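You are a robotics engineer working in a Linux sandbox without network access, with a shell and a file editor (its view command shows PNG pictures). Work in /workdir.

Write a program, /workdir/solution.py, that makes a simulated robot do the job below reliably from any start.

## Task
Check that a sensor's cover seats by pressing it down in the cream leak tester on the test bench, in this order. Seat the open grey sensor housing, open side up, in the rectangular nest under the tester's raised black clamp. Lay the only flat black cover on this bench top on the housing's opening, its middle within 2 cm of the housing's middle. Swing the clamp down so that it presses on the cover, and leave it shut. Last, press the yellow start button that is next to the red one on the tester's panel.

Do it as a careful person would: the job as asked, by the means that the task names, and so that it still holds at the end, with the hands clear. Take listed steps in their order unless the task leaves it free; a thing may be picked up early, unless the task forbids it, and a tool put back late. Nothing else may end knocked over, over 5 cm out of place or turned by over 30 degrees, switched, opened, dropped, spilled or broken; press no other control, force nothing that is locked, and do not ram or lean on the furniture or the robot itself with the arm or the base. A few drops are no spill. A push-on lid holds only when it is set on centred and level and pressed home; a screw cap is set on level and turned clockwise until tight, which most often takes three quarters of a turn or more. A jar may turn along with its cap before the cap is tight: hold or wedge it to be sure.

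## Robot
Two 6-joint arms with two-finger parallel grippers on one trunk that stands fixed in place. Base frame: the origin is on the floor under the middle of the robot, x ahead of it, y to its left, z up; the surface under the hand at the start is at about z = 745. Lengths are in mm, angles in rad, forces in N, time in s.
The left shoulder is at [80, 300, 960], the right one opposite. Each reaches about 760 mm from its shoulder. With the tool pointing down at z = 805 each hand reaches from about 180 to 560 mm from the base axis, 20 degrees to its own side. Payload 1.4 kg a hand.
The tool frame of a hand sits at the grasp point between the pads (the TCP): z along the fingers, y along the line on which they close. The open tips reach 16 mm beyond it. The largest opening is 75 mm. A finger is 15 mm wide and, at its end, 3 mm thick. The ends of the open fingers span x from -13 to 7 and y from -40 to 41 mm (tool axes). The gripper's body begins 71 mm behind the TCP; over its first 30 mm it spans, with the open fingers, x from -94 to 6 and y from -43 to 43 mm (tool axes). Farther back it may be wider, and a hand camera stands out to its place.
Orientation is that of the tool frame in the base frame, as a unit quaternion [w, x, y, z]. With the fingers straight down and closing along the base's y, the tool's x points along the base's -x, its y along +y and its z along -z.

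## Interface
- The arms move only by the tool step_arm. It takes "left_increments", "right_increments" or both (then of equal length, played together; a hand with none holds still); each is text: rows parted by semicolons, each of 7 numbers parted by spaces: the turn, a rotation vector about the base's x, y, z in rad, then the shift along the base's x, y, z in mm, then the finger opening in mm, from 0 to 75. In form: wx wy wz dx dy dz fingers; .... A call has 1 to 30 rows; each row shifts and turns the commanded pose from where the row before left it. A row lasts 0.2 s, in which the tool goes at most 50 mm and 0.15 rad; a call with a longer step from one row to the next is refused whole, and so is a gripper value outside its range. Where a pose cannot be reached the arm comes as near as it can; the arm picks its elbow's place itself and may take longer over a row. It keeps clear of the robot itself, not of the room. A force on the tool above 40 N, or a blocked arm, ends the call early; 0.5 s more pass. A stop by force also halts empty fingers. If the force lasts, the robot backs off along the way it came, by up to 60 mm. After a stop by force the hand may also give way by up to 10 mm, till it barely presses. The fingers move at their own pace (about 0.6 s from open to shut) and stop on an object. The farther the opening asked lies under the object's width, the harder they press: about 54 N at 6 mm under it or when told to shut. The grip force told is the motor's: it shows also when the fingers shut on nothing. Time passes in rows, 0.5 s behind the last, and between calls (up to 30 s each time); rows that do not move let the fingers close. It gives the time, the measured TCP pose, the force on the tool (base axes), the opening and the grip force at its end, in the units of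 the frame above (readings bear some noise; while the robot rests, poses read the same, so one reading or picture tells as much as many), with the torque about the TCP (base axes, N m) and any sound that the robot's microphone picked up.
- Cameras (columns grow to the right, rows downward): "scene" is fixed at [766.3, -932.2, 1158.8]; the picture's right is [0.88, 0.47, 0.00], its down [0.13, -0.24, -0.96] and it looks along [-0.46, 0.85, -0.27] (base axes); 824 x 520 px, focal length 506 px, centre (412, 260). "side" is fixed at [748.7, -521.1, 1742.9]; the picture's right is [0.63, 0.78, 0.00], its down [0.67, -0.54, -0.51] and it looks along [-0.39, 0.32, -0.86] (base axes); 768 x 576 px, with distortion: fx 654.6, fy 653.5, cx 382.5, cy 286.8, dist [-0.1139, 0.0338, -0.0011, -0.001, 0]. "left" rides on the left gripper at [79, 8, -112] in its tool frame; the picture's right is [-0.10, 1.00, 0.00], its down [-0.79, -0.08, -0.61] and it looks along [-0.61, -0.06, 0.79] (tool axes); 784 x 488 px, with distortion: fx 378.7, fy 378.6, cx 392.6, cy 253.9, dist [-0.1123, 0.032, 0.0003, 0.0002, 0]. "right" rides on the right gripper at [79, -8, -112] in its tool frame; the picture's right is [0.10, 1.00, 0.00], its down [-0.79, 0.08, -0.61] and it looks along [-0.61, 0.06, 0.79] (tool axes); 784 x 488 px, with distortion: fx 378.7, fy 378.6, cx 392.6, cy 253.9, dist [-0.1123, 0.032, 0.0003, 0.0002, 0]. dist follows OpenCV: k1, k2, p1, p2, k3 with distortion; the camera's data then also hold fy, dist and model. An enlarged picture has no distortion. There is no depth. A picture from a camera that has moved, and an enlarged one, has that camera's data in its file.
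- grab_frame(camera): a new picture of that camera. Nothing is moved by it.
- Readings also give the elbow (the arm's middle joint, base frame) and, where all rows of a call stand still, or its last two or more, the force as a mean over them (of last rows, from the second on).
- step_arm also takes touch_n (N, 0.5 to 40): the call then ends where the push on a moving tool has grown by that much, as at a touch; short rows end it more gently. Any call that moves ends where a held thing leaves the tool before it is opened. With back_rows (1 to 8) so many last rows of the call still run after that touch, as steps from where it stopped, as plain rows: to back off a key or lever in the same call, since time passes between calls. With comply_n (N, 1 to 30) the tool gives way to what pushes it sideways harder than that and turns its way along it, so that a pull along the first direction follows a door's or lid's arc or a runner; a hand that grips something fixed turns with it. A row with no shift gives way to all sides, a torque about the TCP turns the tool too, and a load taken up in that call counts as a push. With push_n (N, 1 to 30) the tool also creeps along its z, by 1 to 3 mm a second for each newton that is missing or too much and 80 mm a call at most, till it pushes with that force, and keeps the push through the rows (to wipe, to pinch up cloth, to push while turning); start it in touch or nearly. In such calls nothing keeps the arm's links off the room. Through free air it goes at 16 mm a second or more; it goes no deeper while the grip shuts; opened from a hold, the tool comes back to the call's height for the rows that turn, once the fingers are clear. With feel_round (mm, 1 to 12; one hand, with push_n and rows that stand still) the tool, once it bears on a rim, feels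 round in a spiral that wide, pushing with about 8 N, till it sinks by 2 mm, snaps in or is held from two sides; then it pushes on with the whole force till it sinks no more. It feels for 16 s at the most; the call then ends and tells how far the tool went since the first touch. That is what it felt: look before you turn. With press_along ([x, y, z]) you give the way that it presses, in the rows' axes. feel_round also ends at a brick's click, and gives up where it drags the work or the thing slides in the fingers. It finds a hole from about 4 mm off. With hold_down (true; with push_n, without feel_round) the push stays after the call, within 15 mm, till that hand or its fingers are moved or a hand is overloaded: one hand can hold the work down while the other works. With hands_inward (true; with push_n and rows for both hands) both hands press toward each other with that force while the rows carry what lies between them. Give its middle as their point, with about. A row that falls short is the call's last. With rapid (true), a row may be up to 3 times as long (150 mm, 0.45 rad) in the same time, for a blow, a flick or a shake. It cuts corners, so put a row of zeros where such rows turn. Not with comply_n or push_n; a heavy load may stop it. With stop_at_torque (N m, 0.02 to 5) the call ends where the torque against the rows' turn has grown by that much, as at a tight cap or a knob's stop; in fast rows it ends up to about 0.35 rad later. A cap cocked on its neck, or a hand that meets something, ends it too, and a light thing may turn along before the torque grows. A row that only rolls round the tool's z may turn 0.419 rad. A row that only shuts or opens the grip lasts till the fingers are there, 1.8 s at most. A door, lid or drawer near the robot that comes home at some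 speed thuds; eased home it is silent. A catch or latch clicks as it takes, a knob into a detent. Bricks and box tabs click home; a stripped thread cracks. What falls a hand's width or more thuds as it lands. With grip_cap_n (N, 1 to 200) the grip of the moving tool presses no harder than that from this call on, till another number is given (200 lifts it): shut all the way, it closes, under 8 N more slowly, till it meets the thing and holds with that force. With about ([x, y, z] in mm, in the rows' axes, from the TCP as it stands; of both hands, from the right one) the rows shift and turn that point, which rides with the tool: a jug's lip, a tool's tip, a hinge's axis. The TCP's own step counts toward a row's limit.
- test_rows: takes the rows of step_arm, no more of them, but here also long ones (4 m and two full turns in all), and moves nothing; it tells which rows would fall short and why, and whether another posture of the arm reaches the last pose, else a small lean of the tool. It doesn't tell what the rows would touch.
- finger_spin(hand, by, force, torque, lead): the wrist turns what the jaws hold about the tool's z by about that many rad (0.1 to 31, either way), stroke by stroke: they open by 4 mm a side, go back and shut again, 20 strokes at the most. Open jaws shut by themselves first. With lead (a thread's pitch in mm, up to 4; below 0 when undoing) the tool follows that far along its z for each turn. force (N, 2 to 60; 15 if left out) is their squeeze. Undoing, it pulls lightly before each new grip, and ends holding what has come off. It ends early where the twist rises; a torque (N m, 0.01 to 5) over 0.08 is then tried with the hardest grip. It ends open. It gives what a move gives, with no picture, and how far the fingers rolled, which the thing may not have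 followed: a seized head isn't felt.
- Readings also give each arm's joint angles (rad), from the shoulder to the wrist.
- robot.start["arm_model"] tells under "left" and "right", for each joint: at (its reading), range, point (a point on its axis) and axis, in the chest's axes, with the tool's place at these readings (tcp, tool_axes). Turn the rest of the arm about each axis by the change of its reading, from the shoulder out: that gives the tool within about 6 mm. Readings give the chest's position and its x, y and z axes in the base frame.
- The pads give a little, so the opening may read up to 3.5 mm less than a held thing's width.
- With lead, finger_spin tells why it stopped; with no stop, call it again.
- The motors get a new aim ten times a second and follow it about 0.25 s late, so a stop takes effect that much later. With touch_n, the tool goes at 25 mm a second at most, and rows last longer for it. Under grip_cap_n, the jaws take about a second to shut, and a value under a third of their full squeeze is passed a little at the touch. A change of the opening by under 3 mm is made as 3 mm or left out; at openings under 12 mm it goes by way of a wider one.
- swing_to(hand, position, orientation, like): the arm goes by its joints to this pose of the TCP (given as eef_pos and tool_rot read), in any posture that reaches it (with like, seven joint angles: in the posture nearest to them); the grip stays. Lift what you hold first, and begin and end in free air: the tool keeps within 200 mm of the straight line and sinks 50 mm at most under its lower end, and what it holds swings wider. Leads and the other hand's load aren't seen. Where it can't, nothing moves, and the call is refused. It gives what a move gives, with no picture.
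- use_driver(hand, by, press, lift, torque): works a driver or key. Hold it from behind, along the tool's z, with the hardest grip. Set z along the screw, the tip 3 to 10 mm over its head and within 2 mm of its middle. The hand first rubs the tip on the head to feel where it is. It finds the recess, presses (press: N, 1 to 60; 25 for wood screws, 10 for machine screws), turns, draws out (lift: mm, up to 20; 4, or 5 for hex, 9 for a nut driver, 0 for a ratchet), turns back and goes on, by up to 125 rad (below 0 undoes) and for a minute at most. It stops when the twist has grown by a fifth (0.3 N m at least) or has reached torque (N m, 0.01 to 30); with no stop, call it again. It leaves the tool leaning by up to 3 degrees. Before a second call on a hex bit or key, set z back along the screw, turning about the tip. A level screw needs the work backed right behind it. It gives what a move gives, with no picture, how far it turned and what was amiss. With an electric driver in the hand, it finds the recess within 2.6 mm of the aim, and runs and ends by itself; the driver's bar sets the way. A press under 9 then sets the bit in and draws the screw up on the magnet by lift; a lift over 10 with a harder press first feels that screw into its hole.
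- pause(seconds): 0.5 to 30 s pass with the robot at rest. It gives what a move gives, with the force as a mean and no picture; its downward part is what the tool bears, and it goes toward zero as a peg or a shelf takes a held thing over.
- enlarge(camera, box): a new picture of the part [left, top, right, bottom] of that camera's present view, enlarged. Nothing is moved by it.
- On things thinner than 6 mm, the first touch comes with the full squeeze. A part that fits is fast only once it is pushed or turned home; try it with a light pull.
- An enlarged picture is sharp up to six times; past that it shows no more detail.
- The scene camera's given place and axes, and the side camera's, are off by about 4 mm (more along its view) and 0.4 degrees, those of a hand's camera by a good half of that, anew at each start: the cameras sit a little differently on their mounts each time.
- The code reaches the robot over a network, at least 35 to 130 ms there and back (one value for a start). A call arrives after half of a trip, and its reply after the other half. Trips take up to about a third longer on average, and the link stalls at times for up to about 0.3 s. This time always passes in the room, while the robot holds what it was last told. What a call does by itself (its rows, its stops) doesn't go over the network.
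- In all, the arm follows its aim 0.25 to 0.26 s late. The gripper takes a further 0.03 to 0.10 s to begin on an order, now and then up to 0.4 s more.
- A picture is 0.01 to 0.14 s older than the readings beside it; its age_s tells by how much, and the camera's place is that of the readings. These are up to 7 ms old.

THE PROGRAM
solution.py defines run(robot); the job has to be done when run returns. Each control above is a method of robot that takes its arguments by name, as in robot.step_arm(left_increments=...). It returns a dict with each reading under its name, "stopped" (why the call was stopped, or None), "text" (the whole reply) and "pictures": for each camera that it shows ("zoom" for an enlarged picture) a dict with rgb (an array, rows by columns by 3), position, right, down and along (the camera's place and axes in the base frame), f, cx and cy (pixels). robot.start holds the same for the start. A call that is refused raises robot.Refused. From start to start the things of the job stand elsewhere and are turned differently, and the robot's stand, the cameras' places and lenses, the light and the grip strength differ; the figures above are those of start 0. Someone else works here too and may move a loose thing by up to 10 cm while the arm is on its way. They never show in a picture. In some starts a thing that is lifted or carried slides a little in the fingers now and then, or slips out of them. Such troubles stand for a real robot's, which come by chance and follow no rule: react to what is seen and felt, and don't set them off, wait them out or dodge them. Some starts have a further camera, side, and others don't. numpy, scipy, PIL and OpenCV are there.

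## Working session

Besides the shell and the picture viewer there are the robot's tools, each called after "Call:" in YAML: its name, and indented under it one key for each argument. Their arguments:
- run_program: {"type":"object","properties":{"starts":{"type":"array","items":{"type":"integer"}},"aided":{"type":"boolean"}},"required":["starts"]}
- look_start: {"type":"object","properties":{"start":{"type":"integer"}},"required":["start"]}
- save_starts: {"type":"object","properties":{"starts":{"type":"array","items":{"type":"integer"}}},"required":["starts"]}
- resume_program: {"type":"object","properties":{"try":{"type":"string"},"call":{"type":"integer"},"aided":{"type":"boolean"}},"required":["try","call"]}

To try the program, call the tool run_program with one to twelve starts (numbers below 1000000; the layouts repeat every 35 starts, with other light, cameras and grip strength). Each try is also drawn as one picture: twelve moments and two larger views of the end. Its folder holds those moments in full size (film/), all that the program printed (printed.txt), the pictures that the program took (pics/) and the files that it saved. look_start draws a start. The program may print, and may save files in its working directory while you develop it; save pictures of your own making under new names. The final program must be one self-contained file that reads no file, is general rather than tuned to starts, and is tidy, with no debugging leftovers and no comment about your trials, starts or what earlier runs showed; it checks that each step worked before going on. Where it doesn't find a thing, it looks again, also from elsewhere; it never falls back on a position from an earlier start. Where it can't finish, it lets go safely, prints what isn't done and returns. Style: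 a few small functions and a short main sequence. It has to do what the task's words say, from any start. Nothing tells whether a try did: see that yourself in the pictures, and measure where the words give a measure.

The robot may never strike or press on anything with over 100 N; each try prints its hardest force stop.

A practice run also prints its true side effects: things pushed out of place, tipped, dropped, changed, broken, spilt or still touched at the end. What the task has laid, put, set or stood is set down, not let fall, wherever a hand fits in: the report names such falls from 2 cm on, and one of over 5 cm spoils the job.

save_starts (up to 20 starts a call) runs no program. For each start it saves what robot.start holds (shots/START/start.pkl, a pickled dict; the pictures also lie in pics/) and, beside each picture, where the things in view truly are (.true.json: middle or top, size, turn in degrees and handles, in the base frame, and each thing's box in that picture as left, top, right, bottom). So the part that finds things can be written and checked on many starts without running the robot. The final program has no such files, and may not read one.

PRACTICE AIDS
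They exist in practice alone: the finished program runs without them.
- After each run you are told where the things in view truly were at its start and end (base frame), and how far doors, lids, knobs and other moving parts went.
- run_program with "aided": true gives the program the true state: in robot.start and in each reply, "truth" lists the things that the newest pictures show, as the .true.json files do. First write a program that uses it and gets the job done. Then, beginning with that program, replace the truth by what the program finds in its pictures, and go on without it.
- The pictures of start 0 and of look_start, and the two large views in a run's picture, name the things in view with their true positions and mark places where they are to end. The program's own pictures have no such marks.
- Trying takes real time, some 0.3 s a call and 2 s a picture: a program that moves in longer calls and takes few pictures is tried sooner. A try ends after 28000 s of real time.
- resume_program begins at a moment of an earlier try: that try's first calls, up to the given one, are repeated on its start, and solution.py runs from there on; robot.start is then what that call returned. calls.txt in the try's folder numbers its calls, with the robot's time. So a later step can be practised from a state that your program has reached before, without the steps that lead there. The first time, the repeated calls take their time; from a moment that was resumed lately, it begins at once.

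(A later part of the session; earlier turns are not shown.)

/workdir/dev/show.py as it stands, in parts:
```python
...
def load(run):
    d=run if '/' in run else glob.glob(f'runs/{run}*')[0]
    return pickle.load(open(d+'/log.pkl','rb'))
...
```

View /workdir/dev/m1.png

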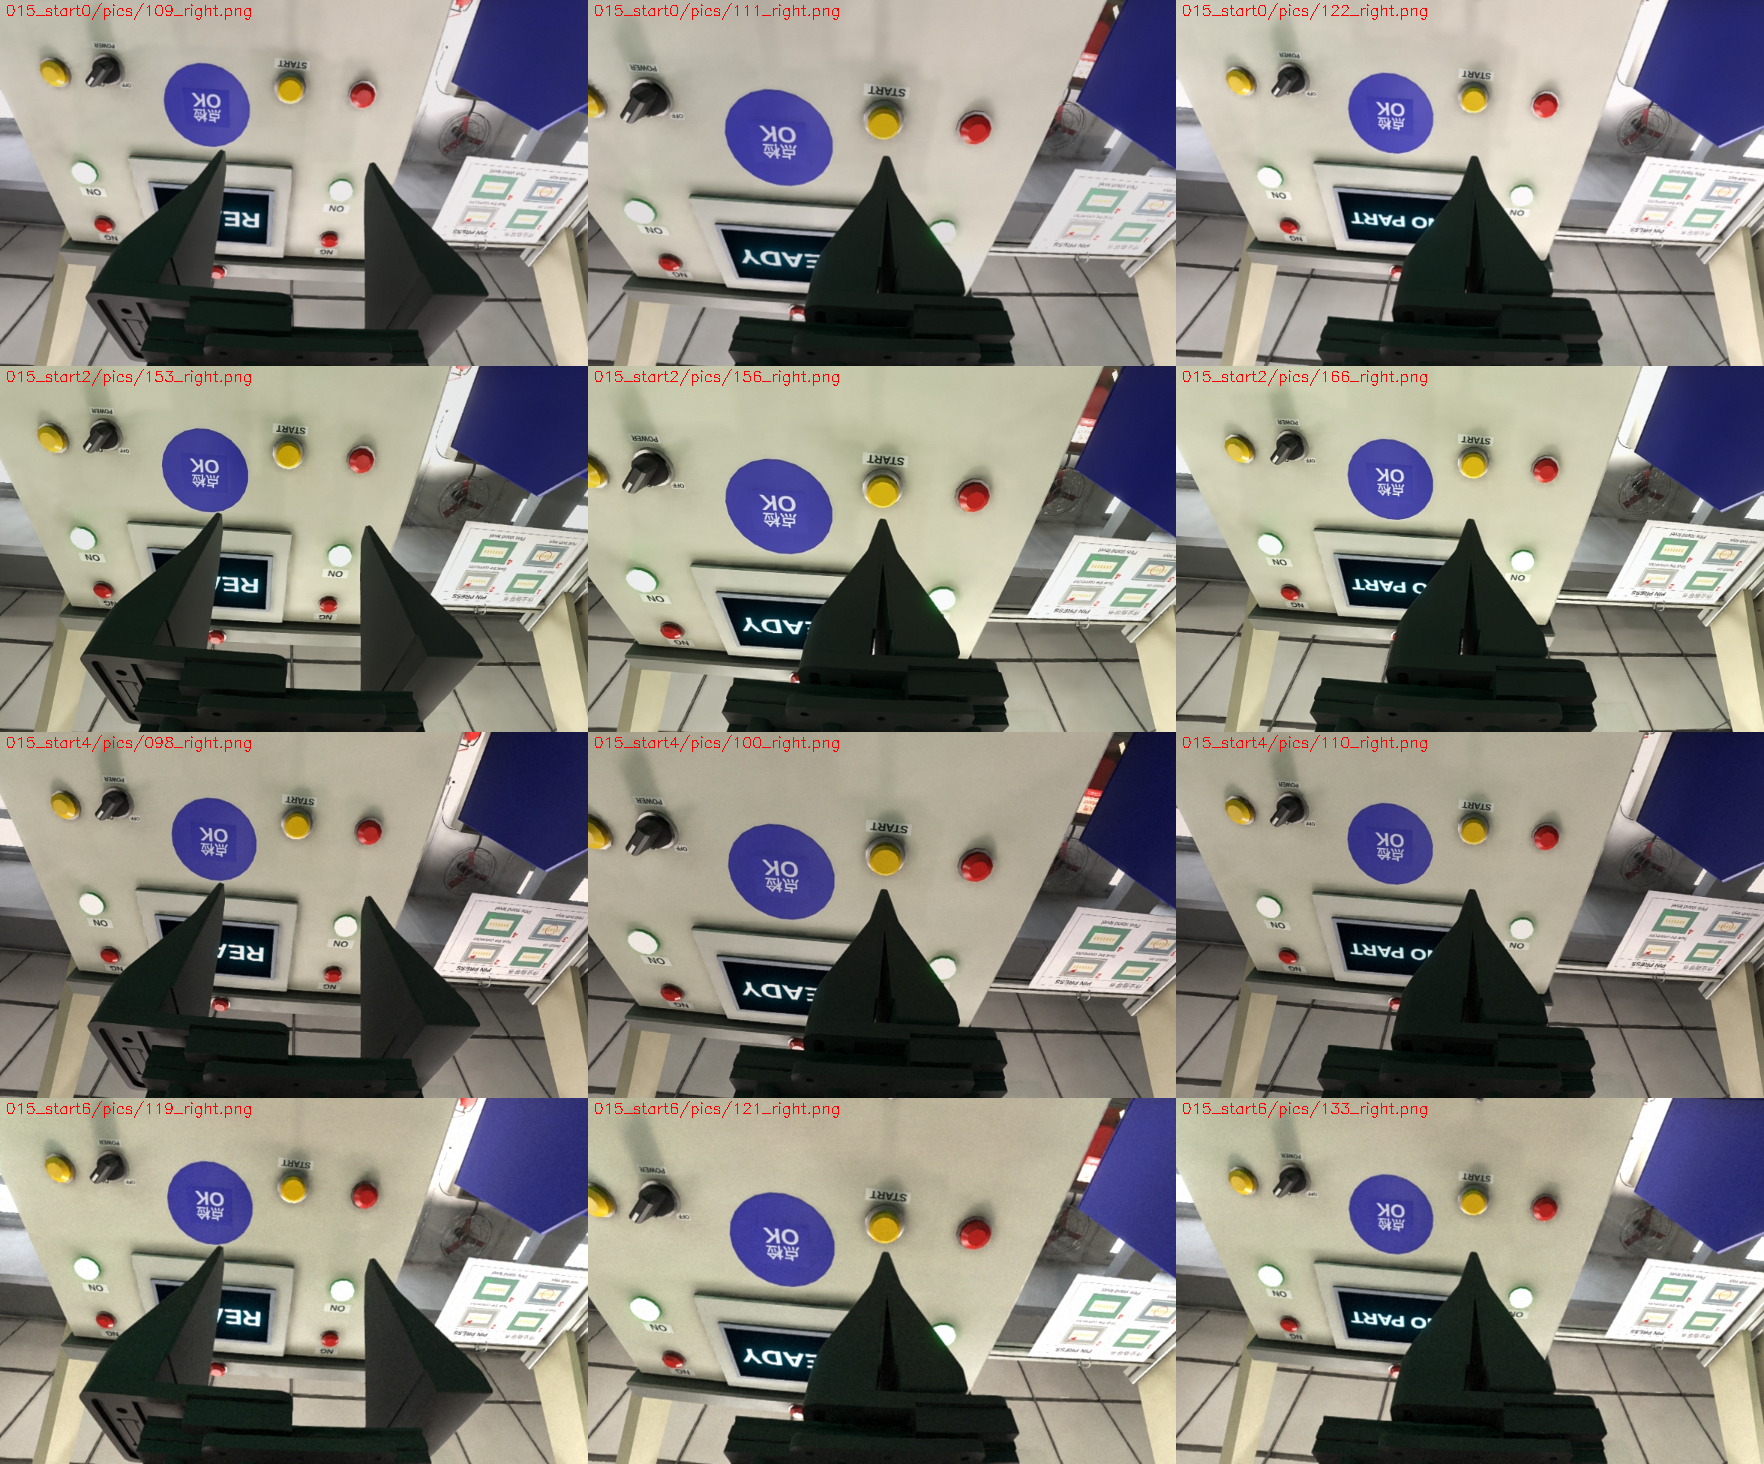

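```bash
cd /workdir; cat runs/015_start0/printed.txt | tail -20; tail -15 runs/015_start0/calls.txt | cut -c1-260; ls shots/0 shots/0/pics; cat shots/0/pics/000_scene.true.json | python3 -m json.tool | head -150
```

```text
85 145.5 s step_arm
86 145.6 s grab_frame
87 149.4 s step_arm
88 149.5 s grab_frame
89 151.6 s step_arm
90 151.7 s grab_frame
91 153.9 s step_arm
92 155.2 s step_arm
93 156.5 s step_arm
94 157.7 s step_arm
95 158.9 s step_arm
96 160.1 s step_arm
97 160.8 s step_arm
98 163.2 s step_arm
99 163.3 s grab_frame
shots/0:
pics
start.pkl

shots/0/pics:
000_left.json
000_left.png
000_left.true.json
000_right.json
000_right.png
000_right.true.json
000_scene.json
000_scene.png
000_scene.true.json
000_side.json
000_side.png
000_side.true.json
{
    "time_s": 0.0,
    "things": [
        {
            "name": "sensor housing",
            "centre": [
                434.0,
                -16.0,
                756.0
            ],
            "size": [
                96.0,
                52.0,
                22.0
            ],
            "yaw": -81.0,
            "tilt": 0,
            "foot_top_z": [
                745.0,
                767.0
            ],
            "box": [
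                467,
                312,
                499,
                337
            ]
        },
        {
            "name": "leak tester nest",
            "top": [
                490.0,
                -200.0,
                775.0
            ],
            "size": [
                102.0,
                60.0
            ],
            "yaw": -90.0
        },
        {
            "name": "cover",
            "centre": [
                438.0,
                -454.0,
                746.0
            ],
            "size": [
                72.0,
                52.0,
                3.0
            ],
            "yaw": -12.0,
            "tilt": 0,
            "foot_top_z": [
                745.0,
                748.0
            ],
            "box": [
                335,
                425,
                401,
                466
            ]
        },
        {
            "name": "leak tester clamp",
            "centre": [
                563.0,
                -200.0,
                900.0
            ],
            "handles": [
                [
                    596.0,
                    -200.0,
                    923.0
                ]
            ],
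            "moves": "turns",
            "axis": [
                0.0,
                1.0,
                0.0
            ],
            "pivot": [
                575.0,
                -200.0,
                826.0
            ],
            "now": 85.0,
            "shut_open": [
                0.0,
                85.0
            ],
            "box": [
                503,
                268,
                557,
                345
            ]
        },
        {
            "name": "pin press power switch",
            "centre": [
                408.0,
                265.0,
                787.0
            ],
            "handles": [
                [
                    404.0,
                    265.0,
                    787.0
                ]
            ],
            "moves": "turns",
            "axis": [
                1.0,
                0.0,
                0.0
            ],
            "pivot": [
                420.0,
                265.0,
                787.0
            ],
            "now": 0.0,
            "shut_open": [
                0.0,
                90.0
            ]
        },
        {
            "name": "pin press right start button",
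            "centre": [
                465.0,
                250.0,
                822.0
            ],
            "handles": [
                [
                    465.0,
                    250.0,
                    827.0
                ]
            ],
            "moves": "slides",
            "axis": [
```

View /workdir/runs/015_start0/film.png

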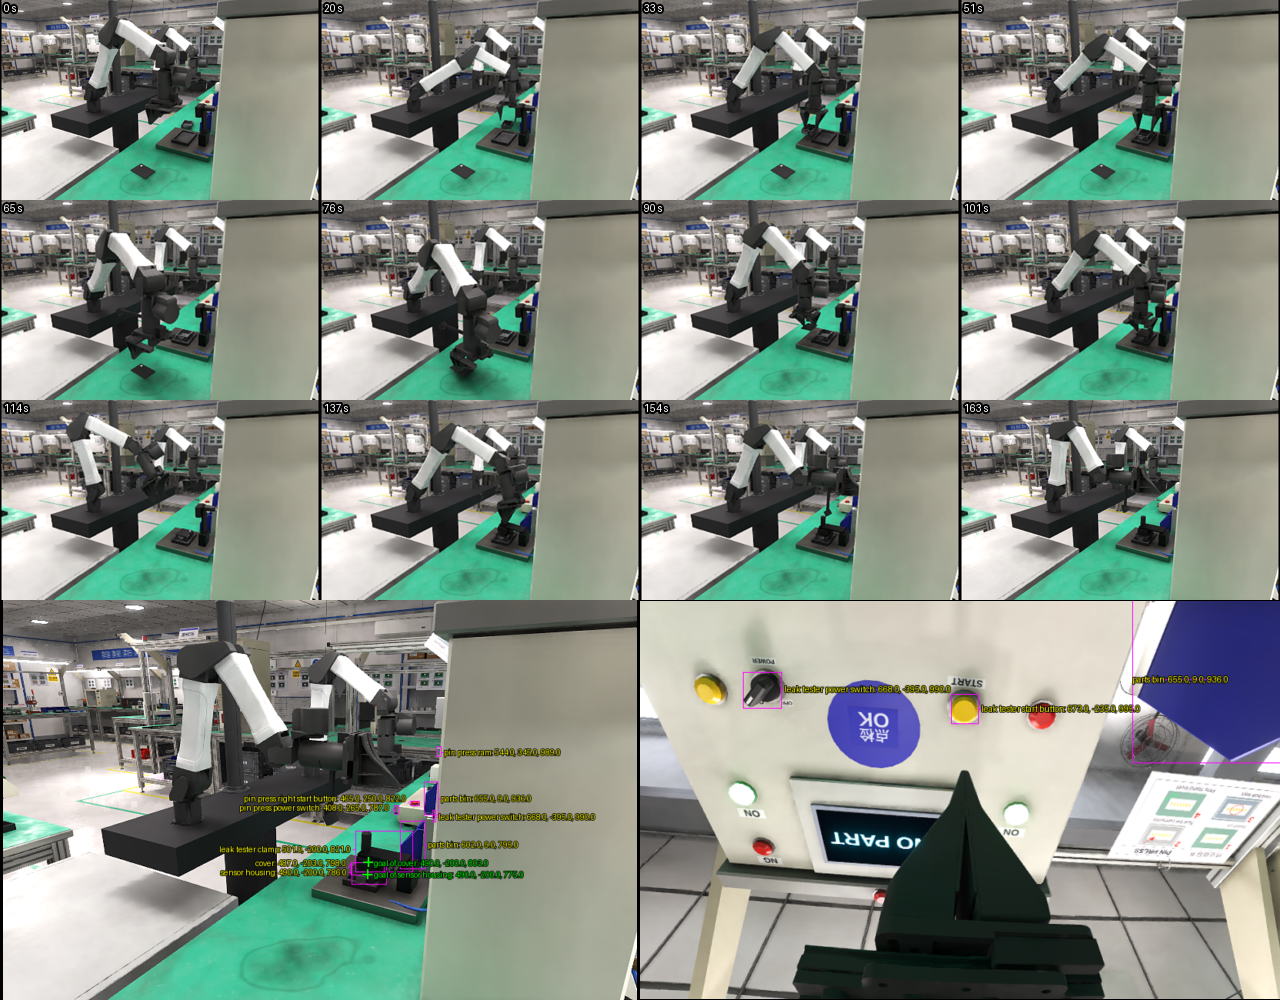

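```bash
cd /workdir; python3 - <<'E'
import cv2,json,glob
im=cv2.imread('runs/015_start0/film.png')
cv2.imwrite('dev/m1.png',cv2.resize(im[780:920,160:640],None,fx=3.5,fy=3.5,interpolation=cv2.INTER_CUBIC))
for f in sorted(glob.glob('shots/0/pics/*.true.json')):
    d=json.load(open(f))
    print(f,[k for k in d if k!='things'])
    for t in d['things']: print('  ',{k:v for k,v in t.items() if k!='box'})
E
ls start0 start0/pics
```

```text
shots/0/pics/000_left.true.json ['time_s']
   {'name': 'sensor housing', 'centre': [434.0, -16.0, 756.0], 'size': [96.0, 52.0, 22.0], 'yaw': -81.0, 'tilt': 0, 'foot_top_z': [745.0, 767.0]}
   {'name': 'leak tester nest', 'top': [490.0, -200.0, 775.0], 'size': [102.0, 60.0], 'yaw': -90.0}
   {'name': 'cover', 'centre': [438.0, -454.0, 746.0], 'size': [72.0, 52.0, 3.0], 'yaw': -12.0, 'tilt': 0, 'foot_top_z': [745.0, 748.0]}
   {'name': 'leak tester clamp', 'centre': [563.0, -200.0, 900.0], 'handles': [[596.0, -200.0, 923.0]], 'moves': 'turns', 'axis': [0.0, 1.0, 0.0], 'pivot': [575.0, -200.0, 826.0], 'now': 85.0, 'shut_open': [0.0, 85.0]}
   {'name': 'pin press power switch', 'centre': [408.0, 265.0, 787.0], 'handles': [[404.0, 265.0, 787.0]], 'moves': 'turns', 'axis': [1.0, 0.0, 0.0], 'pivot': [420.0, 265.0, 787.0], 'now': 0.0, 'shut_open': [0.0, 90.0]}
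   {'name': 'pin press right start button', 'centre': [465.0, 250.0, 822.0], 'handles': [[465.0, 250.0, 827.0]], 'moves': 'slides', 'axis': [0.0, 0.0, -1.0], 'now': -0.0, 'shut_open': [0.0, 5.0]}
   {'name': 'pin press left start button', 'centre': [465.0, 470.0, 822.0], 'handles': [[465.0, 470.0, 827.0]], 'moves': 'slides', 'axis': [0.0, 0.0, -1.0], 'now': -0.0, 'shut_open': [0.0, 5.0]}
   {'name': 'pin press ram', 'centre': [544.0, 345.0, 989.0], 'moves': 'slides', 'axis': [0.0, 0.0, -1.0], 'now': -0.0, 'shut_open': [0.0, 68.0]}
   {'name': 'leak tester power switch', 'centre': [668.0, -395.0, 990.0], 'handles': [[664.0, -395.0, 990.0]], 'moves': 'turns', 'axis': [1.0, 0.0, 0.0], 'pivot': [680.0, -395.0, 990.0], 'now': 90.0, 'shut_open': [0.0, 90.0]}
   {'name': 'connector pin row', 'centre': [547.0, 141.0, 774.0], 'moves': 'slides', 'axis': [0.0, 0.0, -1.0], 'now': 0.0, 'shut_open': [0.0, 6.0]}
   {'name': 'capacitor', 'centre': [586.0, 162.0, 909.0], 'size': [24.0, 24.0, 40.0], 'yaw': -89.0, 'tilt': 0, 'foot_top_z': [889.0, 929.0]}
   {'name': 'connector', 'centre': [547.0, 141.0, 759.0], 'size': [56.0, 32.0, 22.0], 'yaw': -88.0, 'tilt': 0, 'foot_top_z': [748.0, 770.0]}
   {'name': 'capacitor', 'centre': [586.0, 118.0, 909.0], 'size': [24.0, 24.0, 40.0], 'yaw': -88.0, 'tilt': 0, 'foot_top_z': [889.0, 929.0]}
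   {'name': 'relay', 'centre': [553.0, -15.0, 765.0], 'size': [28.0, 28.0, 34.0], 'yaw': -91.0, 'tilt': 0, 'foot_top_z': [748.0, 782.0]}
   {'name': 'capacitor', 'centre': [632.0, 162.0, 909.0], 'size': [24.0, 24.0, 40.0], 'yaw': -88.0, 'tilt': 0, 'foot_top_z': [889.0, 929.0]}
   {'name': 'connector', 'centre': [603.0, 140.0, 759.0], 'size': [56.0, 32.0, 22.0], 'yaw': -88.0, 'tilt': 0, 'foot_top_z': [748.0, 770.0]}
shots/0/pics/000_right.true.json ['time_s']
   {'name': 'sensor housing', 'centre': [434.0, -16.0, 756.0], 'size': [96.0, 52.0, 22.0], 'yaw': -81.0, 'tilt': 0, 'foot_top_z': [745.0, 767.0]}
   {'name': 'leak tester nest', 'top': [490.0, -200.0, 775.0], 'size': [102.0, 60.0], 'yaw': -90.0}
   {'name': 'cover', 'centre': [438.0, -454.0, 746.0], 'size': [72.0, 52.0, 3.0], 'yaw': -12.0, 'tilt': 0, 'foot_top_z': [745.0, 748.0]}
   {'name': 'leak tester clamp', 'centre': [563.0, -200.0, 900.0], 'handles': [[596.0, -200.0, 923.0]], 'moves': 'turns', 'axis': [0.0, 1.0, 0.0], 'pivot': [575.0, -200.0, 826.0], 'now': 85.0, 'shut_open': [0.0, 85.0]}
   {'name': 'pin press power switch', 'centre': [408.0, 265.0, 787.0], 'handles': [[404.0, 265.0, 787.0]], 'moves': 'turns', 'axis': [1.0, 0.0, 0.0], 'pivot': [420.0, 265.0, 787.0], 'now': 0.0, 'shut_open': [0.0, 90.0]}
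   {'name': 'pin press right start button', 'centre': [465.0, 250.0, 822.0], 'handles': [[465.0, 250.0, 827.0]], 'moves': 'slides', 'axis': [0.0, 0.0, -1.0], 'now': -0.0, 'shut_open': [0.0, 5.0]}
   {'name': 'pin press left start button', 'centre': [465.0, 470.0, 822.0], 'handles': [[465.0, 470.0, 827.0]], 'moves': 'slides', 'axis': [0.0, 0.0, -1.0], 'now': -0.0, 'shut_open': [0.0, 5.0]}
   {'name': 'pin press ram', 'centre': [544.0, 345.0, 989.0], 'moves': 'slides', 'axis': [0.0, 0.0, -1.0], 'now': -0.0, 'shut_open': [0.0, 68.0]}
   {'name': 'leak tester power switch', 'centre': [668.0, -395.0, 990.0], 'handles': [[664.0, -395.0, 990.0]], 'moves': 'turns', 'axis': [1.0, 0.0, 0.0], 'pivot': [680.0, -395.0, 990.0], 'now': 90.0, 'shut_open': [0.0, 90.0]}
   {'name': 'connector pin row', 'centre': [547.0, 141.0, 774.0], 'moves': 'slides', 'axis': [0.0, 0.0, -1.0], 'now': 0.0, 'shut_open': [0.0, 6.0]}
   {'name': 'capacitor', 'centre': [586.0, 162.0, 909.0], 'size': [24.0, 24.0, 40.0], 'yaw': -89.0, 'tilt': 0, 'foot_top_z': [889.0, 929.0]}
   {'name': 'connector', 'centre': [547.0, 141.0, 759.0], 'size': [56.0, 32.0, 22.0], 'yaw': -88.0, 'tilt': 0, 'foot_top_z': [748.0, 770.0]}
   {'name': 'capacitor', 'centre': [586.0, 118.0, 909.0], 'size': [24.0, 24.0, 40.0], 'yaw': -88.0, 'tilt': 0, 'foot_top_z': [889.0, 929.0]}
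   {'name': 'relay', 'centre': [553.0, -15.0, 765.0], 'size': [28.0, 28.0, 34.0], 'yaw': -91.0, 'tilt': 0, 'foot_top_z': [748.0, 782.0]}
   {'name': 'capacitor', 'centre': [632.0, 162.0, 909.0], 'size': [24.0, 24.0, 40.0], 'yaw': -88.0, 'tilt': 0, 'foot_top_z': [889.0, 929.0]}
   {'name': 'connector', 'centre': [603.0, 140.0, 759.0], 'size': [56.0, 32.0, 22.0], 'yaw': -88.0, 'tilt': 0, 'foot_top_z': [748.0, 770.0]}
shots/0/pics/000_scene.true.json ['time_s']
   {'name': 'sensor housing', 'centre': [434.0, -16.0, 756.0], 'size': [96.0, 52.0, 22.0], 'yaw': -81.0, 'tilt': 0, 'foot_top_z': [745.0, 767.0]}
   {'name': 'leak tester nest', 'top': [490.0, -200.0, 775.0], 'size': [102.0, 60.0], 'yaw': -90.0}
   {'name': 'cover', 'centre': [438.0, -454.0, 746.0], 'size': [72.0, 52.0, 3.0], 'yaw': -12.0, 'tilt': 0, 'foot_top_z': [745.0, 748.0]}
   {'name': 'leak tester clamp', 'centre': [563.0, -200.0, 900.0], 'handles': [[596.0, -200.0, 923.0]], 'moves': 'turns', 'axis': [0.0, 1.0, 0.0], 'pivot': [575.0, -200.0, 826.0], 'now': 85.0, 'shut_open': [0.0, 85.0]}
   {'name': 'pin press power switch', 'centre': [408.0, 265.0, 787.0], 'handles': [[404.0, 265.0, 787.0]], 'moves': 'turns', 'axis': [1.0, 0.0, 0.0], 'pivot': [420.0, 265.0, 787.0], 'now': 0.0, 'shut_open': [0.0, 90.0]}
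   {'name': 'pin press right start button', 'centre': [465.0, 250.0, 822.0], 'handles': [[465.0, 250.0, 827.0]], 'moves': 'slides', 'axis': [0.0, 0.0, -1.0], 'now': -0.0, 'shut_open': [0.0, 5.0]}
   {'name': 'pin press left start button', 'centre': [465.0, 470.0, 822.0], 'handles': [[465.0, 470.0, 827.0]], 'moves': 'slides', 'axis': [0.0, 0.0, -1.0], 'now': -0.0, 'shut_open': [0.0, 5.0]}
   {'name': 'pin press ram', 'centre': [544.0, 345.0, 989.0], 'moves': 'slides', 'axis': [0.0, 0.0, -1.0], 'now': -0.0, 'shut_open': [0.0, 68.0]}
   {'name': 'leak tester power switch', 'centre': [668.0, -395.0, 990.0], 'handles': [[664.0, -395.0, 990.0]], 'moves': 'turns', 'axis': [1.0, 0.0, 0.0], 'pivot': [680.0, -395.0, 990.0], 'now': 90.0, 'shut_open': [0.0, 90.0]}
   {'name': 'connector pin row', 'centre': [547.0, 141.0, 774.0], 'moves': 'slides', 'axis': [0.0, 0.0, -1.0], 'now': 0.0, 'shut_open': [0.0, 6.0]}
   {'name': 'capacitor', 'centre': [586.0, 162.0, 909.0], 'size': [24.0, 24.0, 40.0], 'yaw': -89.0, 'tilt': 0, 'foot_top_z': [889.0, 929.0]}
   {'name': 'connector', 'centre': [547.0, 141.0, 759.0], 'size': [56.0, 32.0, 22.0], 'yaw': -88.0, 'tilt': 0, 'foot_top_z': [748.0, 770.0]}
   {'name': 'capacitor', 'centre': [586.0, 118.0, 909.0], 'size': [24.0, 24.0, 40.0], 'yaw': -88.0, 'tilt': 0, 'foot_top_z': [889.0, 929.0]}
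   {'name': 'relay', 'centre': [553.0, -15.0, 765.0], 'size': [28.0, 28.0, 34.0], 'yaw': -91.0, 'tilt': 0, 'foot_top_z': [748.0, 782.0]}
   {'name': 'capacitor', 'centre': [632.0, 162.0, 909.0], 'size': [24.0, 24.0, 40.0], 'yaw': -88.0, 'tilt': 0, 'foot_top_z': [889.0, 929.0]}
   {'name': 'connector', 'centre': [603.0, 140.0, 759.0], 'size': [56.0, 32.0, 22.0], 'yaw': -88.0, 'tilt': 0, 'foot_top_z': [748.0, 770.0]}
shots/0/pics/000_side.true.json ['time_s']
   {'name': 'sensor housing', 'centre': [434.0, -16.0, 756.0], 'size': [96.0, 52.0, 22.0], 'yaw': -81.0, 'tilt': 0, 'foot_top_z': [745.0, 767.0]}
   {'name': 'leak tester nest', 'top': [490.0, -200.0, 775.0], 'size': [102.0, 60.0], 'yaw': -90.0}
   {'name': 'cover', 'centre': [438.0, -454.0, 746.0], 'size': [72.0, 52.0, 3.0], 'yaw': -12.0, 'tilt': 0, 'foot_top_z': [745.0, 748.0]}
   {'name': 'leak tester clamp', 'centre': [563.0, -200.0, 900.0], 'handles': [[596.0, -200.0, 923.0]], 'moves': 'turns', 'axis': [0.0, 1.0, 0.0], 'pivot': [575.0, -200.0, 826.0], 'now': 85.0, 'shut_open': [0.0, 85.0]}
   {'name': 'pin press power switch', 'centre': [408.0, 265.0, 787.0], 'handles': [[404.0, 265.0, 787.0]], 'moves': 'turns', 'axis': [1.0, 0.0, 0.0], 'pivot': [420.0, 265.0, 787.0], 'now': 0.0, 'shut_open': [0.0, 90.0]}
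   {'name': 'pin press right start button', 'centre': [465.0, 250.0, 822.0], 'handles': [[465.0, 250.0, 827.0]], 'moves': 'slides', 'axis': [0.0, 0.0, -1.0], 'now': -0.0, 'shut_open': [0.0, 5.0]}
   {'name': 'pin press left start button', 'centre': [465.0, 470.0, 822.0], 'handles': [[465.0, 470.0, 827.0]], 'moves': 'slides', 'axis': [0.0, 0.0, -1.0], 'now': -0.0, 'shut_open': [0.0, 5.0]}
   {'name': 'pin press ram', 'centre': [544.0, 345.0, 989.0], 'moves': 'slides', 'axis': [0.0, 0.0, -1.0], 'now': -0.0, 'shut_open': [0.0, 68.0]}
   {'name': 'leak tester power switch', 'centre': [668.0, -395.0, 990.0], 'handles': [[664.0, -395.0, 990.0]], 'moves': 'turns', 'axis': [1.0, 0.0, 0.0], 'pivot': [680.0, -395.0, 990.0], 'now': 90.0, 'shut_open': [0.0, 90.0]}
   {'name': 'connector pin row', 'centre': [547.0, 141.0, 774.0], 'moves': 'slides', 'axis': [0.0, 0.0, -1.0], 'now': 0.0, 'shut_open': [0.0, 6.0]}
   {'name': 'capacitor', 'centre': [586.0, 162.0, 909.0], 'size': [24.0, 24.0, 40.0], 'yaw': -89.0, 'tilt': 0, 'foot_top_z': [889.0, 929.0]}
   {'name': 'connector', 'centre': [547.0, 141.0, 759.0], 'size': [56.0, 32.0, 22.0], 'yaw': -88.0, 'tilt': 0, 'foot_top_z': [748.0, 770.0]}
   {'name': 'capacitor', 'centre': [586.0, 118.0, 909.0], 'size': [24.0, 24.0, 40.0], 'yaw': -88.0, 'tilt': 0, 'foot_top_z': [889.0, 929.0]}
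   {'name': 'relay', 'centre': [553.0, -15.0, 765.0], 'size': [28.0, 28.0, 34.0], 'yaw': -91.0, 'tilt': 0, 'foot_top_z': [748.0, 782.0]}
   {'name': 'capacitor', 'centre': [632.0, 162.0, 909.0], 'size': [24.0, 24.0, 40.0], 'yaw': -88.0, 'tilt': 0, 'foot_top_z': [889.0, 929.0]}
   {'name': 'connector', 'centre': [603.0, 140.0, 759.0], 'size': [56.0, 32.0, 22.0], 'yaw': -88.0, 'tilt': 0, 'foot_top_z': [748.0, 770.0]}
start0:
pics

start0/pics:
000_left.json
000_left.png
000_right.json
000_right.png
000_scene.json
000_scene.png
000_side.json
000_side.png
```

View /workdir/dev/m1.png

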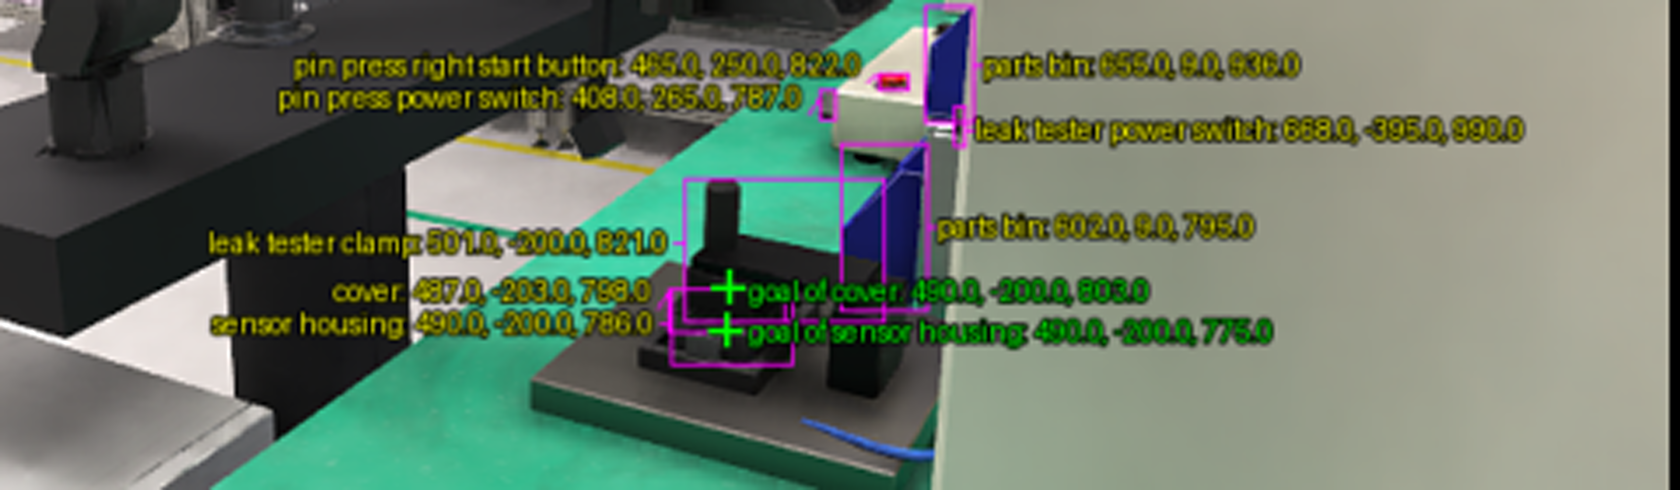

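View /workdir/start0/pics/000_side.png

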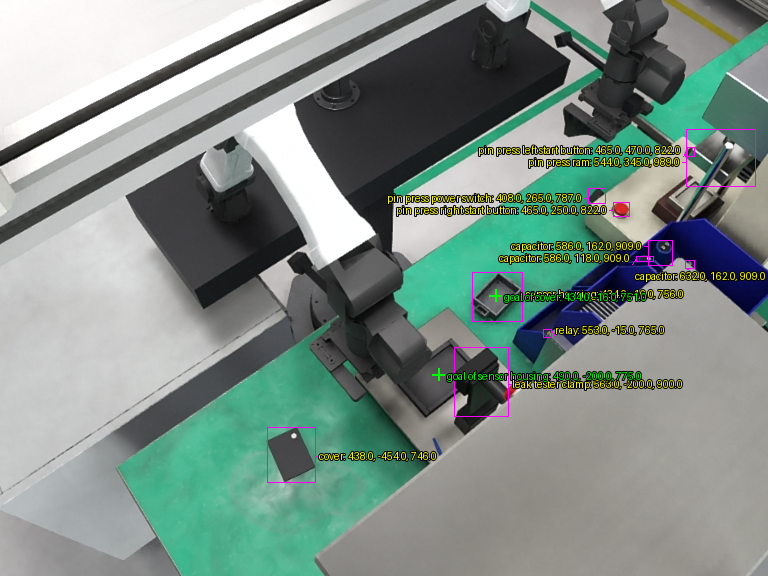

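```bash
cd /workdir; tail -32 runs/015_start0/trace.txt | cut -c1-220; cat dev/debug.py | head -120; cat dev/br.sh
```

```text
   hook_angle right -> 37.00 
     push [  7.3  -0.1 120.2] err [4.8 0.  2.5] [ 0.2 -1.1  0.1] F [-4. -1.  0.] lag [ 0.   0.7  0.1  0.7 -0.5  0. ] t 134.9
   hook_angle right -> 20.50 
     push [ 2.2  0.2 98.6] err [ 2.6 -0.2 -0.6] [ 0.  -0.4 -0.2] F [-5. -2.  1.] lag [-0.1  1.  -0.2  0.3 -0.4  0.1] t 137.1
   hook_angle right -> 6.50 
>> press right (-0.4 0.0 103.3 | yaw -0.0 tilt 15.0) [ 0  0 -1]
  !! call 81 None ['heard: click']
     push [-3.9  0.2 89.3] err [ 7.1 -0.2  9.2] [ 0.1 -2.  -0.1] F [-8. -1.  1.] lag [-0.2  1.2  0.1  0.2 -0.   0. ] t 138.5
     push [-4.  -0.1 88.8] err [7.2 0.  0.3] [ 0.2 -2.  -0.1] F [-5. -1.  6.] lag [-0.3  2.1  1.4 -1.7  0.3 -0.1] t 139.9
<< press -> None 12.2s
     move r 1 (-18.4 1.3 165.2 | yaw 0.2 tilt 12.9) err [0.4 1.6 4. ] 1.2 F [ 0. -0. -2.] w 28.2 t 143.1
<< swing_clamp -> None 82.7s
     move r 1 (-139.2 0.0 193.1 | yaw -0.0 tilt 35.0) err [ 0.2 -1.7 -1.1] 0.5 F [4. 0. 1.] w 74.9 t 145.5
  look v19 right (-138.7 1.2 194.2 | yaw 0.1 tilt 34.8) fix q 0.80 corr [ 0.7 -0.5  0. ] [-0.1 -0.1 -0.1] play [-1.2 -0.8 -0.1] off [-0.1 -0.2  0.   2.  -1.6 -1.4]
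   clamp_angle v19 -> 0.00 
<< shut_clamp -> None 108.9s
>> press_start right
     move r 1 (52.0 -35.0 260.6 | yaw -0.0 tilt 88.0) err [ 1.4 -0.5  1.2] 0.6 F [-3.  0. -0.] w 74.9 t 149.4
   start_button v20 -> [178.  -38.6 249.7] 
     move r 1 (117.0 -38.6 249.7 | yaw -0.0 tilt 90.0) err [ 0.2 -0.1 -1.1] 0.3 F [-4.  0.  2.] w 0.0 t 151.6
   start_button v21 -> [178.  -38.5 247.7] 
     move r 1 (150.0 -38.5 247.7 | yaw -0.0 tilt 90.0) err [ 0.8 -1.7 -0.5] 0.1 F [-4. -1.  0.] w 0.0 t 153.9
     push [178.  -39.4 247.2] err [0.  0.8 0.5] [0.1 0.1 0.3] F [-5.  0.  2.] lag [-0.4  0.7 -0.5  0.5 -0.6 -0. ] t 155.2
>> press right (162.0 -38.5 247.7 | yaw -0.0 tilt 90.0) [1 0 0]
     push [179.5 -39.7 249.7] err [-1.5  1.3 -1.9] [ 0.1  0.2 -0.2] F [-4.  0. -0.] lag [-0.3  0.7 -0.7 -0.6 -0.1  0.1] t 156.5
     push [181. -40. 250.] err [-1.5  1.6 -2.1] [ 0.1  0.3 -0. ] F [-7. -0.  0.] lag [-0.2  0.8 -0.9 -1.6  0.2  0.2] t 157.7
  !! call 95 None ['heard: click']
     push [183.1 -40.1 249. ] err [-2.1  1.6 -1.2] [0.  0.4 0.1] F [-8. -0.  0.] lag [-0.2  0.5 -1.1 -2.4  0.4  0.3] t 158.9
     push [183.8 -39.9 250. ] err [-0.7  1.4 -2.2] [-0.1  0.4  0.1] F [-10.  -2.  -2.] lag [-0.2  0.6 -1.5 -3.3  0.5  0.3] t 160.1
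<< press -> None 17.6s
     move r 1 (52.0 -38.5 247.7 | yaw -0.0 tilt 90.0) err [-0.2 -0.5  1.5] 0.6 F [ 4.  0. -0.] w 0.0 t 163.2
<< press_start -> None 47.6s


# ---- development logging (not part of the final program)
import pickle as _pk, sys as _sys, time as _time, traceback as _tb
np.set_printoptions(precision=1, suppress=True, linewidth=200)
_LOG = []; _OUT = []; _VIEWS = []
def _p(*a): _OUT.append(' '.join(str(x) for x in a))
def _d(T):
    if T is None: return 'None'
    return '(%.1f %.1f %.1f | yaw %.1f tilt %.1f)' % (*T[:3, 3], np.degrees(np.arctan2(-T[0, 1], T[1, 1])), np.degrees(np.arccos(min(1, abs(T[2, 2])))))
def _short(x):
    if isinstance(x, np.ndarray) and x.shape == (4, 4): return _d(x)
    if isinstance(x, Shape): return x.name
    if isinstance(x, Arm): return x.side
    if isinstance(x, View): return 'v%d' % getattr(x, 'n', -1)
    if isinstance(x, (tuple, list)): return '[' + ', '.join(_short(y) for y in x) + ']'
    if isinstance(x, (float, np.floating)): return '%.2f' % x
    return str(x)
def _wrap(name, enter=False):
    if name not in globals(): return
    f = globals()[name]
    def g(*a, **k):
        if enter: _p('>>', name, *[_short(x) for x in a])
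        t = _time.time(); r = f(*a, **k)
        _p('<<' if enter else '  ', name, *([] if enter else [_short(x) for x in a]), '->', _short(r), '%.1fs' % (_time.time() - t) if _time.time() - t > 1.5 else ''); return r
    globals()[name] = g
for _n in ('take', 'put', 'steer', 'let_go', 'bring', 'search', 'shut_clamp', 'press_start', 'swing_clamp', 'press', 'survey'): _wrap(_n, True)
for _n in ('plan', 'find', 'lies_at', 'clamp_angle', 'start_button', 'hook_angle'): _wrap(_n)
_match = match
def match(view, part, guess, *a, **k):
    r = _match(view, part, guess, *a, **k)
    if hasattr(view, 'rec'): view.rec['match'].append((part.name, guess, guess if r[0] is None else r[0], r[1], a, _sys._getframe(1).f_code.co_name))
    if r[1] > 0.55 or 'find' not in [_sys._getframe(i).f_code.co_name for i in (2, 3, 4)]:
        _p('    match', part.name, _d(r[0]), 'q %.2f' % r[1], 'in tool', None if r[0] is None else (inv(view.hand) @ r[0])[:3, 3])
    return r
_snap = Arm.snapshot
def _snapshot(self):
    v = _snap(self); v.n = len(_VIEWS) + 1
    v.rec = dict(n=v.n, side=self.side, shot=dict(v.shot), hand0=v.hand.copy(), hand=v.hand.copy(), mount=self.mount, w=self.reading('gripper_width'), joints=self.joints, match=[], by=_sys._getframe(2).f_code.co_name, truth=_LAST.get('truth'), blockers=[])
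    _VIEWS.append(v.rec); return v
Arm.snapshot = _snapshot
_cal = Arm.calibrate
_fit = fit; _Q = [0]
def fit(*a, **k):
    r = _fit(*a, **k); _Q[0] = r[2]; return r
def _calibrate(self, view):
    h = view.hand.copy(); r = _cal(self, view); s = step_to(view.hand, h)
    view.rec.update(hand=view.hand.copy(), hand0=h, ok=r, q=_Q[0], blockers=[(b.name, p) for b, p in view.blockers])
    _p('  look v%d' % view.n, self.side, _d(view.hand), 'fix q %.2f' % _Q[0], *(('corr', s[:3], s[3:] / DEGREE, 'play', self.play[:3], 'off', self.offsets / DEGREE) if r else ()))
    return r
Arm.calibrate = _calibrate
_move = Arm.move
def _mv(self, *path, **k):
    r = _move(self, *path, **k); e = step_to(path[-1], self.pose)
    _p('     move', self.side[0], len(path), _d(path[-1]), 'err', e[:3], '%.1f' % (norm(e[3:]) / DEGREE), 'F', np.round(self.reading('ft_force')), 'w', self.reading('gripper_width'), 't', self.reply['clock'])
    return r
Arm.move = _mv
_push = Arm.push
def _ps(self, *path, **k):
    r = _push(self, *path, **k); e = step_to(path[-1], self.pose)
    _p('     push', tips(self.pose), 'err', e[:3], e[3:] / DEGREE, 'F', np.round(self.reading('ft_force')), 'lag', (self.command - self.joints) / DEGREE, 't', self.reply['clock'])
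    return r
Arm.push = _ps
_LAST = {}
class _Robot:
    def __init__(s, r): s.r = r; s.start = r.start; s.Refused = r.Refused; s.n = 0
    def __getattr__(s, name):
        f = getattr(s.r, name)
        def g(**k):
            r = f(**k); s.n += 1
            if 'truth' in r: _LAST['truth'] = r['truth']
            heard = [l for l in r['text'].split('\n') if 'heard' in l or 'out of reach' in l]
            if r.get('stopped') or heard: _p('  !! call', s.n, r.get('stopped'), heard)
            _LOG.append((name, k, {a: b for a, b in r.items() if a != 'pictures'})); return r
        return g
_run = run
def run(robot):
    try: _run(_Robot(robot))
    except Exception: _p(_tb.format_exc()); print(_tb.format_exc()[-600:])
    open('trace.txt', 'w').write('\n'.join(_OUT) + '\n')
    for v in _VIEWS: v['shot']['rgb'] = cv2.imencode('.png', v['shot']['rgb'])[1]
    _pk.dump(dict(views=_VIEWS, calls=_LOG, start={k: v for k, v in robot.start.items() if k != 'pictures'}), open('log.pkl', 'wb'))
#!/bin/sh
# brief trace: no moves
grep -v "^     move\|^     push\|lies_at\|hook_angle" runs/$1/trace.txt | sed -e 's/ corr .*//' -e 's/\[\[housing.*//' -e 's/\[right, left\] //' | cut -c1-150
```

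```bash
cd /workdir; cat > solution.py <<'E'
import cv2
def run(robot):
    n=[0]
    def snap(tag, r):
        im=robot.grab_frame(camera='right')['pictures']['right']['rgb']
        im=cv2.rotate(im[:,:,::-1].copy(),cv2.ROTATE_180)
        cv2.putText(im,f"{tag} t={r['clock']}",(5,470),0,1,(0,0,255),2)
        cv2.imwrite(f'd{n[0]:02d}.png',im); n[0]+=1
        print(tag,r['clock'],r['right_eef_pos'],r['right_ft_force'],[l for l in r['text'].split('\n') if 'heard' in l])
    r=robot.step_arm(right_increments='0 0 0 0 0 0 0'); snap('before',r)
    r=robot.step_arm(right_increments='0 0 0 8 0 6 0;0 0 0 8 0 6 0'); snap('pressed',r)
    r=robot.step_arm(right_increments='0 0 0 -45 0 -25 0;0 0 0 -45 0 0 0;0 0 0 -45 0 0 75'); snap('back',r)
    for s in (0.5,0.5,1,2,3,5,10,20):
        r=robot.pause(seconds=s); snap('wait',r)
E
```

```text
(no output)
```

Call:
resume_program:
  try: "015_start0"
  call: 95

```text
start 0: the program crashed; ended at 161 s after 5 calls; force stops 1, the hardest at 41 N; side effects: leak start is still touched; picture: runs/016_start0/film.png
truly, at the start (base frame, mm): sensor housing middle [434.0, -16.0, 756.0], turned -81.0 degrees; leak tester nest top [490.0, -200.0, 775.0], turned -90.0 degrees; cover middle [438.0, -454.0, 746.0], turned -12.0 degrees; leak tester clamp middle [563.0, -200.0, 900.0], turned to 85.0 degrees (shut 0.0, open 85.0); pin press power switch middle [408.0, 265.0, 787.0], turned to 0.0 degrees (shut 0.0, open 90.0); pin press right start button middle [465.0, 250.0, 822.0], slid to -0.0 (shut 0.0, open 5.0); pin press left start button middle [465.0, 470.0, 822.0], slid to -0.0 (shut 0.0, open 5.0); pin press ram middle [544.0, 345.0, 989.0], slid to -0.0 (shut 0.0, open 68.0); leak tester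 power switch middle [668.0, -395.0, 990.0], turned to 90.0 degrees (shut 0.0, open 90.0); connector pin row middle [547.0, 141.0, 774.0], slid to 0.0 (shut 0.0, open 6.0); capacitor middle [586.0, 162.0, 909.0], turned -89.0 degrees; connector middle [547.0, 141.0, 759.0], turned -88.0 degrees; capacitor middle [586.0, 118.0, 909.0], turned -88.0 degrees; relay middle [553.0, -15.0, 765.0], turned -91.0 degrees; capacitor middle [632.0, 162.0, 909.0], turned -88.0 degrees; connector middle [603.0, 140.0, 759.0], turned -88.0 degrees
truly, at the end (base frame, mm): sensor housing middle [490.0, -200.0, 786.0], turned -90.0 degrees; leak tester nest top [490.0, -200.0, 775.0], turned -90.0 degrees; cover middle [487.0, -203.0, 798.0], turned -90.0 degrees; leak tester clamp middle [501.0, -200.0, 821.0], turned to 0.5 degrees (shut 0.0, open 85.0); leak tester start button middle [677.0, -235.0, 995.0], slid to 3.5 (shut 0.0, open 5.0); pin press power switch middle [408.0, 265.0, 787.0], turned to 0.0 degrees (shut 0.0, open 90.0); leak tester power switch middle [668.0, -395.0, 990.0], turned to 90.0 degrees (shut 0.0, open 90.0); pin press right start button middle [465.0, 250.0, 822.0], slid to -0.0 (shut 0.0, open 5.0); pin press left start button middle [465.0, 470.0, 822.0], slid to -0.0 (shut 0.0, open 5.0); parts bin middle [655.0, 9.0, 936.0], turned -90.0 degrees; pin press ram middle [544.0, 345.0, 989.0], slid to -0.0 (shut 0.0, open 68.0); heat sink middle [595.0, 9.0, 900.0], turned -88.0 degrees; capacitor middle [586.0, 162.0, 909.0], turned -89.0 degrees; parts bin middle [602.0, 9.0, 795.0], turned -90.0 degrees; relay middle [553.0, -15.0, 765.0], turned -91.0 degrees; capacitor middle [586.0, 118.0, 909.0], turned -88.0 degrees
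truly, parts that move: leak tester clamp turns from 0 (shut) to 85 (open) degrees: 85 at the start, 0.5 to 85 on the way, 0.5 at the end; pin press power switch turns from 0 (shut) to 90 (open) degrees: 0 at the start, 0 to 0 on the way, 0 at the end; pin press right start button slides from 0 (shut) to 5 (open) mm: -0 at the start, -0 to -0 on the way, -0 at the end; pin press left start button slides from 0 (shut) to 5 (open) mm: -0 at the start, -0 to -0 on the way, -0 at the end; pin press ram slides from 0 (shut) to 68 (open) mm: -0 at the start, -0 to -0 on the way, -0 at the end; leak tester power switch turns from 0 (shut) to 90 (open) degrees: 90 at the start, 90 to 90 on the way, 90 at the end; connector pin row slides from 0 (shut) to 6 (open) mm: 0 at the start, 0 to 0 on the way, 0 at the end; leak tester start button slides from 0 (shut) to 5 (open) mm: 3.5 at the start, 3.5 to 3.6 on the way, 3.5 at the end
before 159.7 [652.7, -236.4, 1000.8] [-6.9, -1.0, 0.8] []
pressed 161.0 [652.9, -236.3, 999.1] [-4.1, 0.2, 2.3] []
Traceback (most recent call last):
  File "solution.py", line 12, in run
    r=robot.step_arm(right_increments='0 0 0 -45 0 -25 0;0 0 0 -45 0 0 0;0 0 0 -45 0 0 75'); snap('back',r)
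Refused: row 1 steps farther than a row can; nothing moved
```

```bash
cd /workdir; sed -i "s/    r=robot.step_arm(right_increments='0 0 0 8 0 6 0;0 0 0 8 0 6 0'); snap('pressed',r)//; s/0 0 0 -45 0 -25 0;/0 0 0 -30 0 -15 0;0 0 0 -30 0 0 0;/" solution.py; cat solution.py | tail -6
```

```text
        print(tag,r['clock'],r['right_eef_pos'],r['right_ft_force'],[l for l in r['text'].split('\n') if 'heard' in l])
    r=robot.step_arm(right_increments='0 0 0 0 0 0 0'); snap('before',r)

    r=robot.step_arm(right_increments='0 0 0 -30 0 -15 0;0 0 0 -30 0 0 0;0 0 0 -45 0 0 0;0 0 0 -45 0 0 75'); snap('back',r)
    for s in (0.5,0.5,1,2,3,5,10,20):
        r=robot.pause(seconds=s); snap('wait',r)
```

Call:
resume_program:
  try: "015_start0"
  call: 95

```text
start 0: the program ran to its end; ended at 209 s after 20 calls; force stops 0; side effects: none; picture: runs/017_start0/film.png
truly, at the start (base frame, mm): sensor housing middle [434.0, -16.0, 756.0], turned -81.0 degrees; leak tester nest top [490.0, -200.0, 775.0], turned -90.0 degrees; cover middle [438.0, -454.0, 746.0], turned -12.0 degrees; leak tester clamp middle [563.0, -200.0, 900.0], turned to 85.0 degrees (shut 0.0, open 85.0); pin press power switch middle [408.0, 265.0, 787.0], turned to 0.0 degrees (shut 0.0, open 90.0); pin press right start button middle [465.0, 250.0, 822.0], slid to -0.0 (shut 0.0, open 5.0); pin press left start button middle [465.0, 470.0, 822.0], slid to -0.0 (shut 0.0, open 5.0); pin press ram middle [544.0, 345.0, 989.0], slid to -0.0 (shut 0.0, open 68.0); leak tester power switch middle [668.0, -395.0, 990.0], turned to 90.0 degrees (shut 0.0, open 90.0); connector pin row middle [547.0, 141.0, 774.0], slid to 0.0 (shut 0.0, open 6.0); capacitor middle [586.0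, 162.0, 909.0], turned -89.0 degrees; connector middle [547.0, 141.0, 759.0], turned -88.0 degrees; capacitor middle [586.0, 118.0, 909.0], turned -88.0 degrees; relay middle [553.0, -15.0, 765.0], turned -91.0 degrees; capacitor middle [632.0, 162.0, 909.0], turned -88.0 degrees; connector middle [603.0, 140.0, 759.0], turned -88.0 degrees
truly, at the end (base frame, mm): sensor housing middle [490.0, -200.0, 786.0], turned -90.0 degrees; leak tester nest top [490.0, -200.0, 775.0], turned -90.0 degrees; cover middle [487.0, -203.0, 798.0], turned -90.0 degrees; leak tester clamp middle [501.0, -200.0, 821.0], turned to 0.5 degrees (shut 0.0, open 85.0); leak tester start button middle [673.0, -235.0, 995.0], slid to -0.0 (shut 0.0, open 5.0); pin press power switch middle [408.0, 265.0, 787.0], turned to 0.0 degrees (shut 0.0, open 90.0); pin press right start button middle [465.0, 250.0, 822.0], slid to -0.0 (shut 0.0, open 5.0); leak tester power switch middle [668.0, -395.0, 990.0], turned to 90.0 degrees (shut 0.0, open 90.0); pin press left start button middle [465.0, 470.0, 822.0], slid to -0.0 (shut 0.0, open 5.0); pin press ram middle [544.0, 345.0, 989.0], slid to -0.0 (shut 0.0, open 68.0); heat sink middle [595.0, 9.0, 900.0], turned -88.0 degrees; parts bin middle [655.0, 9.0, 936.0], turned -90.0 degrees; capacitor middle [586.0, 162.0, 909.0], turned -89.0 degrees; relay middle [553.0, -15.0, 765.0], turned -91.0 degrees; capacitor middle [586.0, 118.0, 909.0], turned -88.0 degrees; parts bin middle [602.0, 9.0, 795.0], turned -90.0 degrees
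truly, parts that move: leak tester clamp turns from 0 (shut) to 85 (open) degrees: 85 at the start, 0.5 to 85 on the way, 0.5 at the end; pin press power switch turns from 0 (shut) to 90 (open) degrees: 0 at the start, 0 to 0 on the way, 0 at the end; pin press right start button slides from 0 (shut) to 5 (open) mm: -0 at the start, -0 to -0 on the way, -0 at the end; pin press left start button slides from 0 (shut) to 5 (open) mm: -0 at the start, -0 to -0 on the way, -0 at the end; pin press ram slides from 0 (shut) to 68 (open) mm: -0 at the start, -0 to -0 on the way, -0 at the end; leak tester power switch turns from 0 (shut) to 90 (open) degrees: 90 at the start, 90 to 90 on the way, 90 at the end; connector pin row slides from 0 (shut) to 6 (open) mm: 0 at the start, 0 to 0 on the way, 0 at the end; leak tester start button slides from 0 (shut) to 5 (open) mm: 3.4 at the start, -0 to 3.5 on the way, -0 at the end
before 159.7 [652.7, -236.4, 1000.8] [-6.9, -1.0, 0.8] []
back 161.7 [510.4, -238.2, 993.5] [4.0, 0.2, -0.8] []
wait 162.8 [510.4, -238.2, 993.5] [2.9, -0.2, -1.8] []
wait 164.0 [510.3, -238.2, 993.5] [4.0, -0.5, -1.6] []
wait 165.7 [510.3, -238.1, 993.5] [2.8, -0.8, -1.0] []
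wait 168.4 [510.2, -238.1, 993.4] [3.0, -0.4, -1.6] []
wait 172.1 [510.0, -238.0, 993.4] [2.4, -0.2, -1.1] []
wait 177.8 [509.5, -238.1, 993.6] [3.0, 0.2, -2.1] []
wait 188.5 [509.2, -238.0, 993.5] [1.8, 0.6, -1.6] []
wait 209.2 [509.1, -238.1, 993.4] [1.5, -0.3, -0.5] []
```

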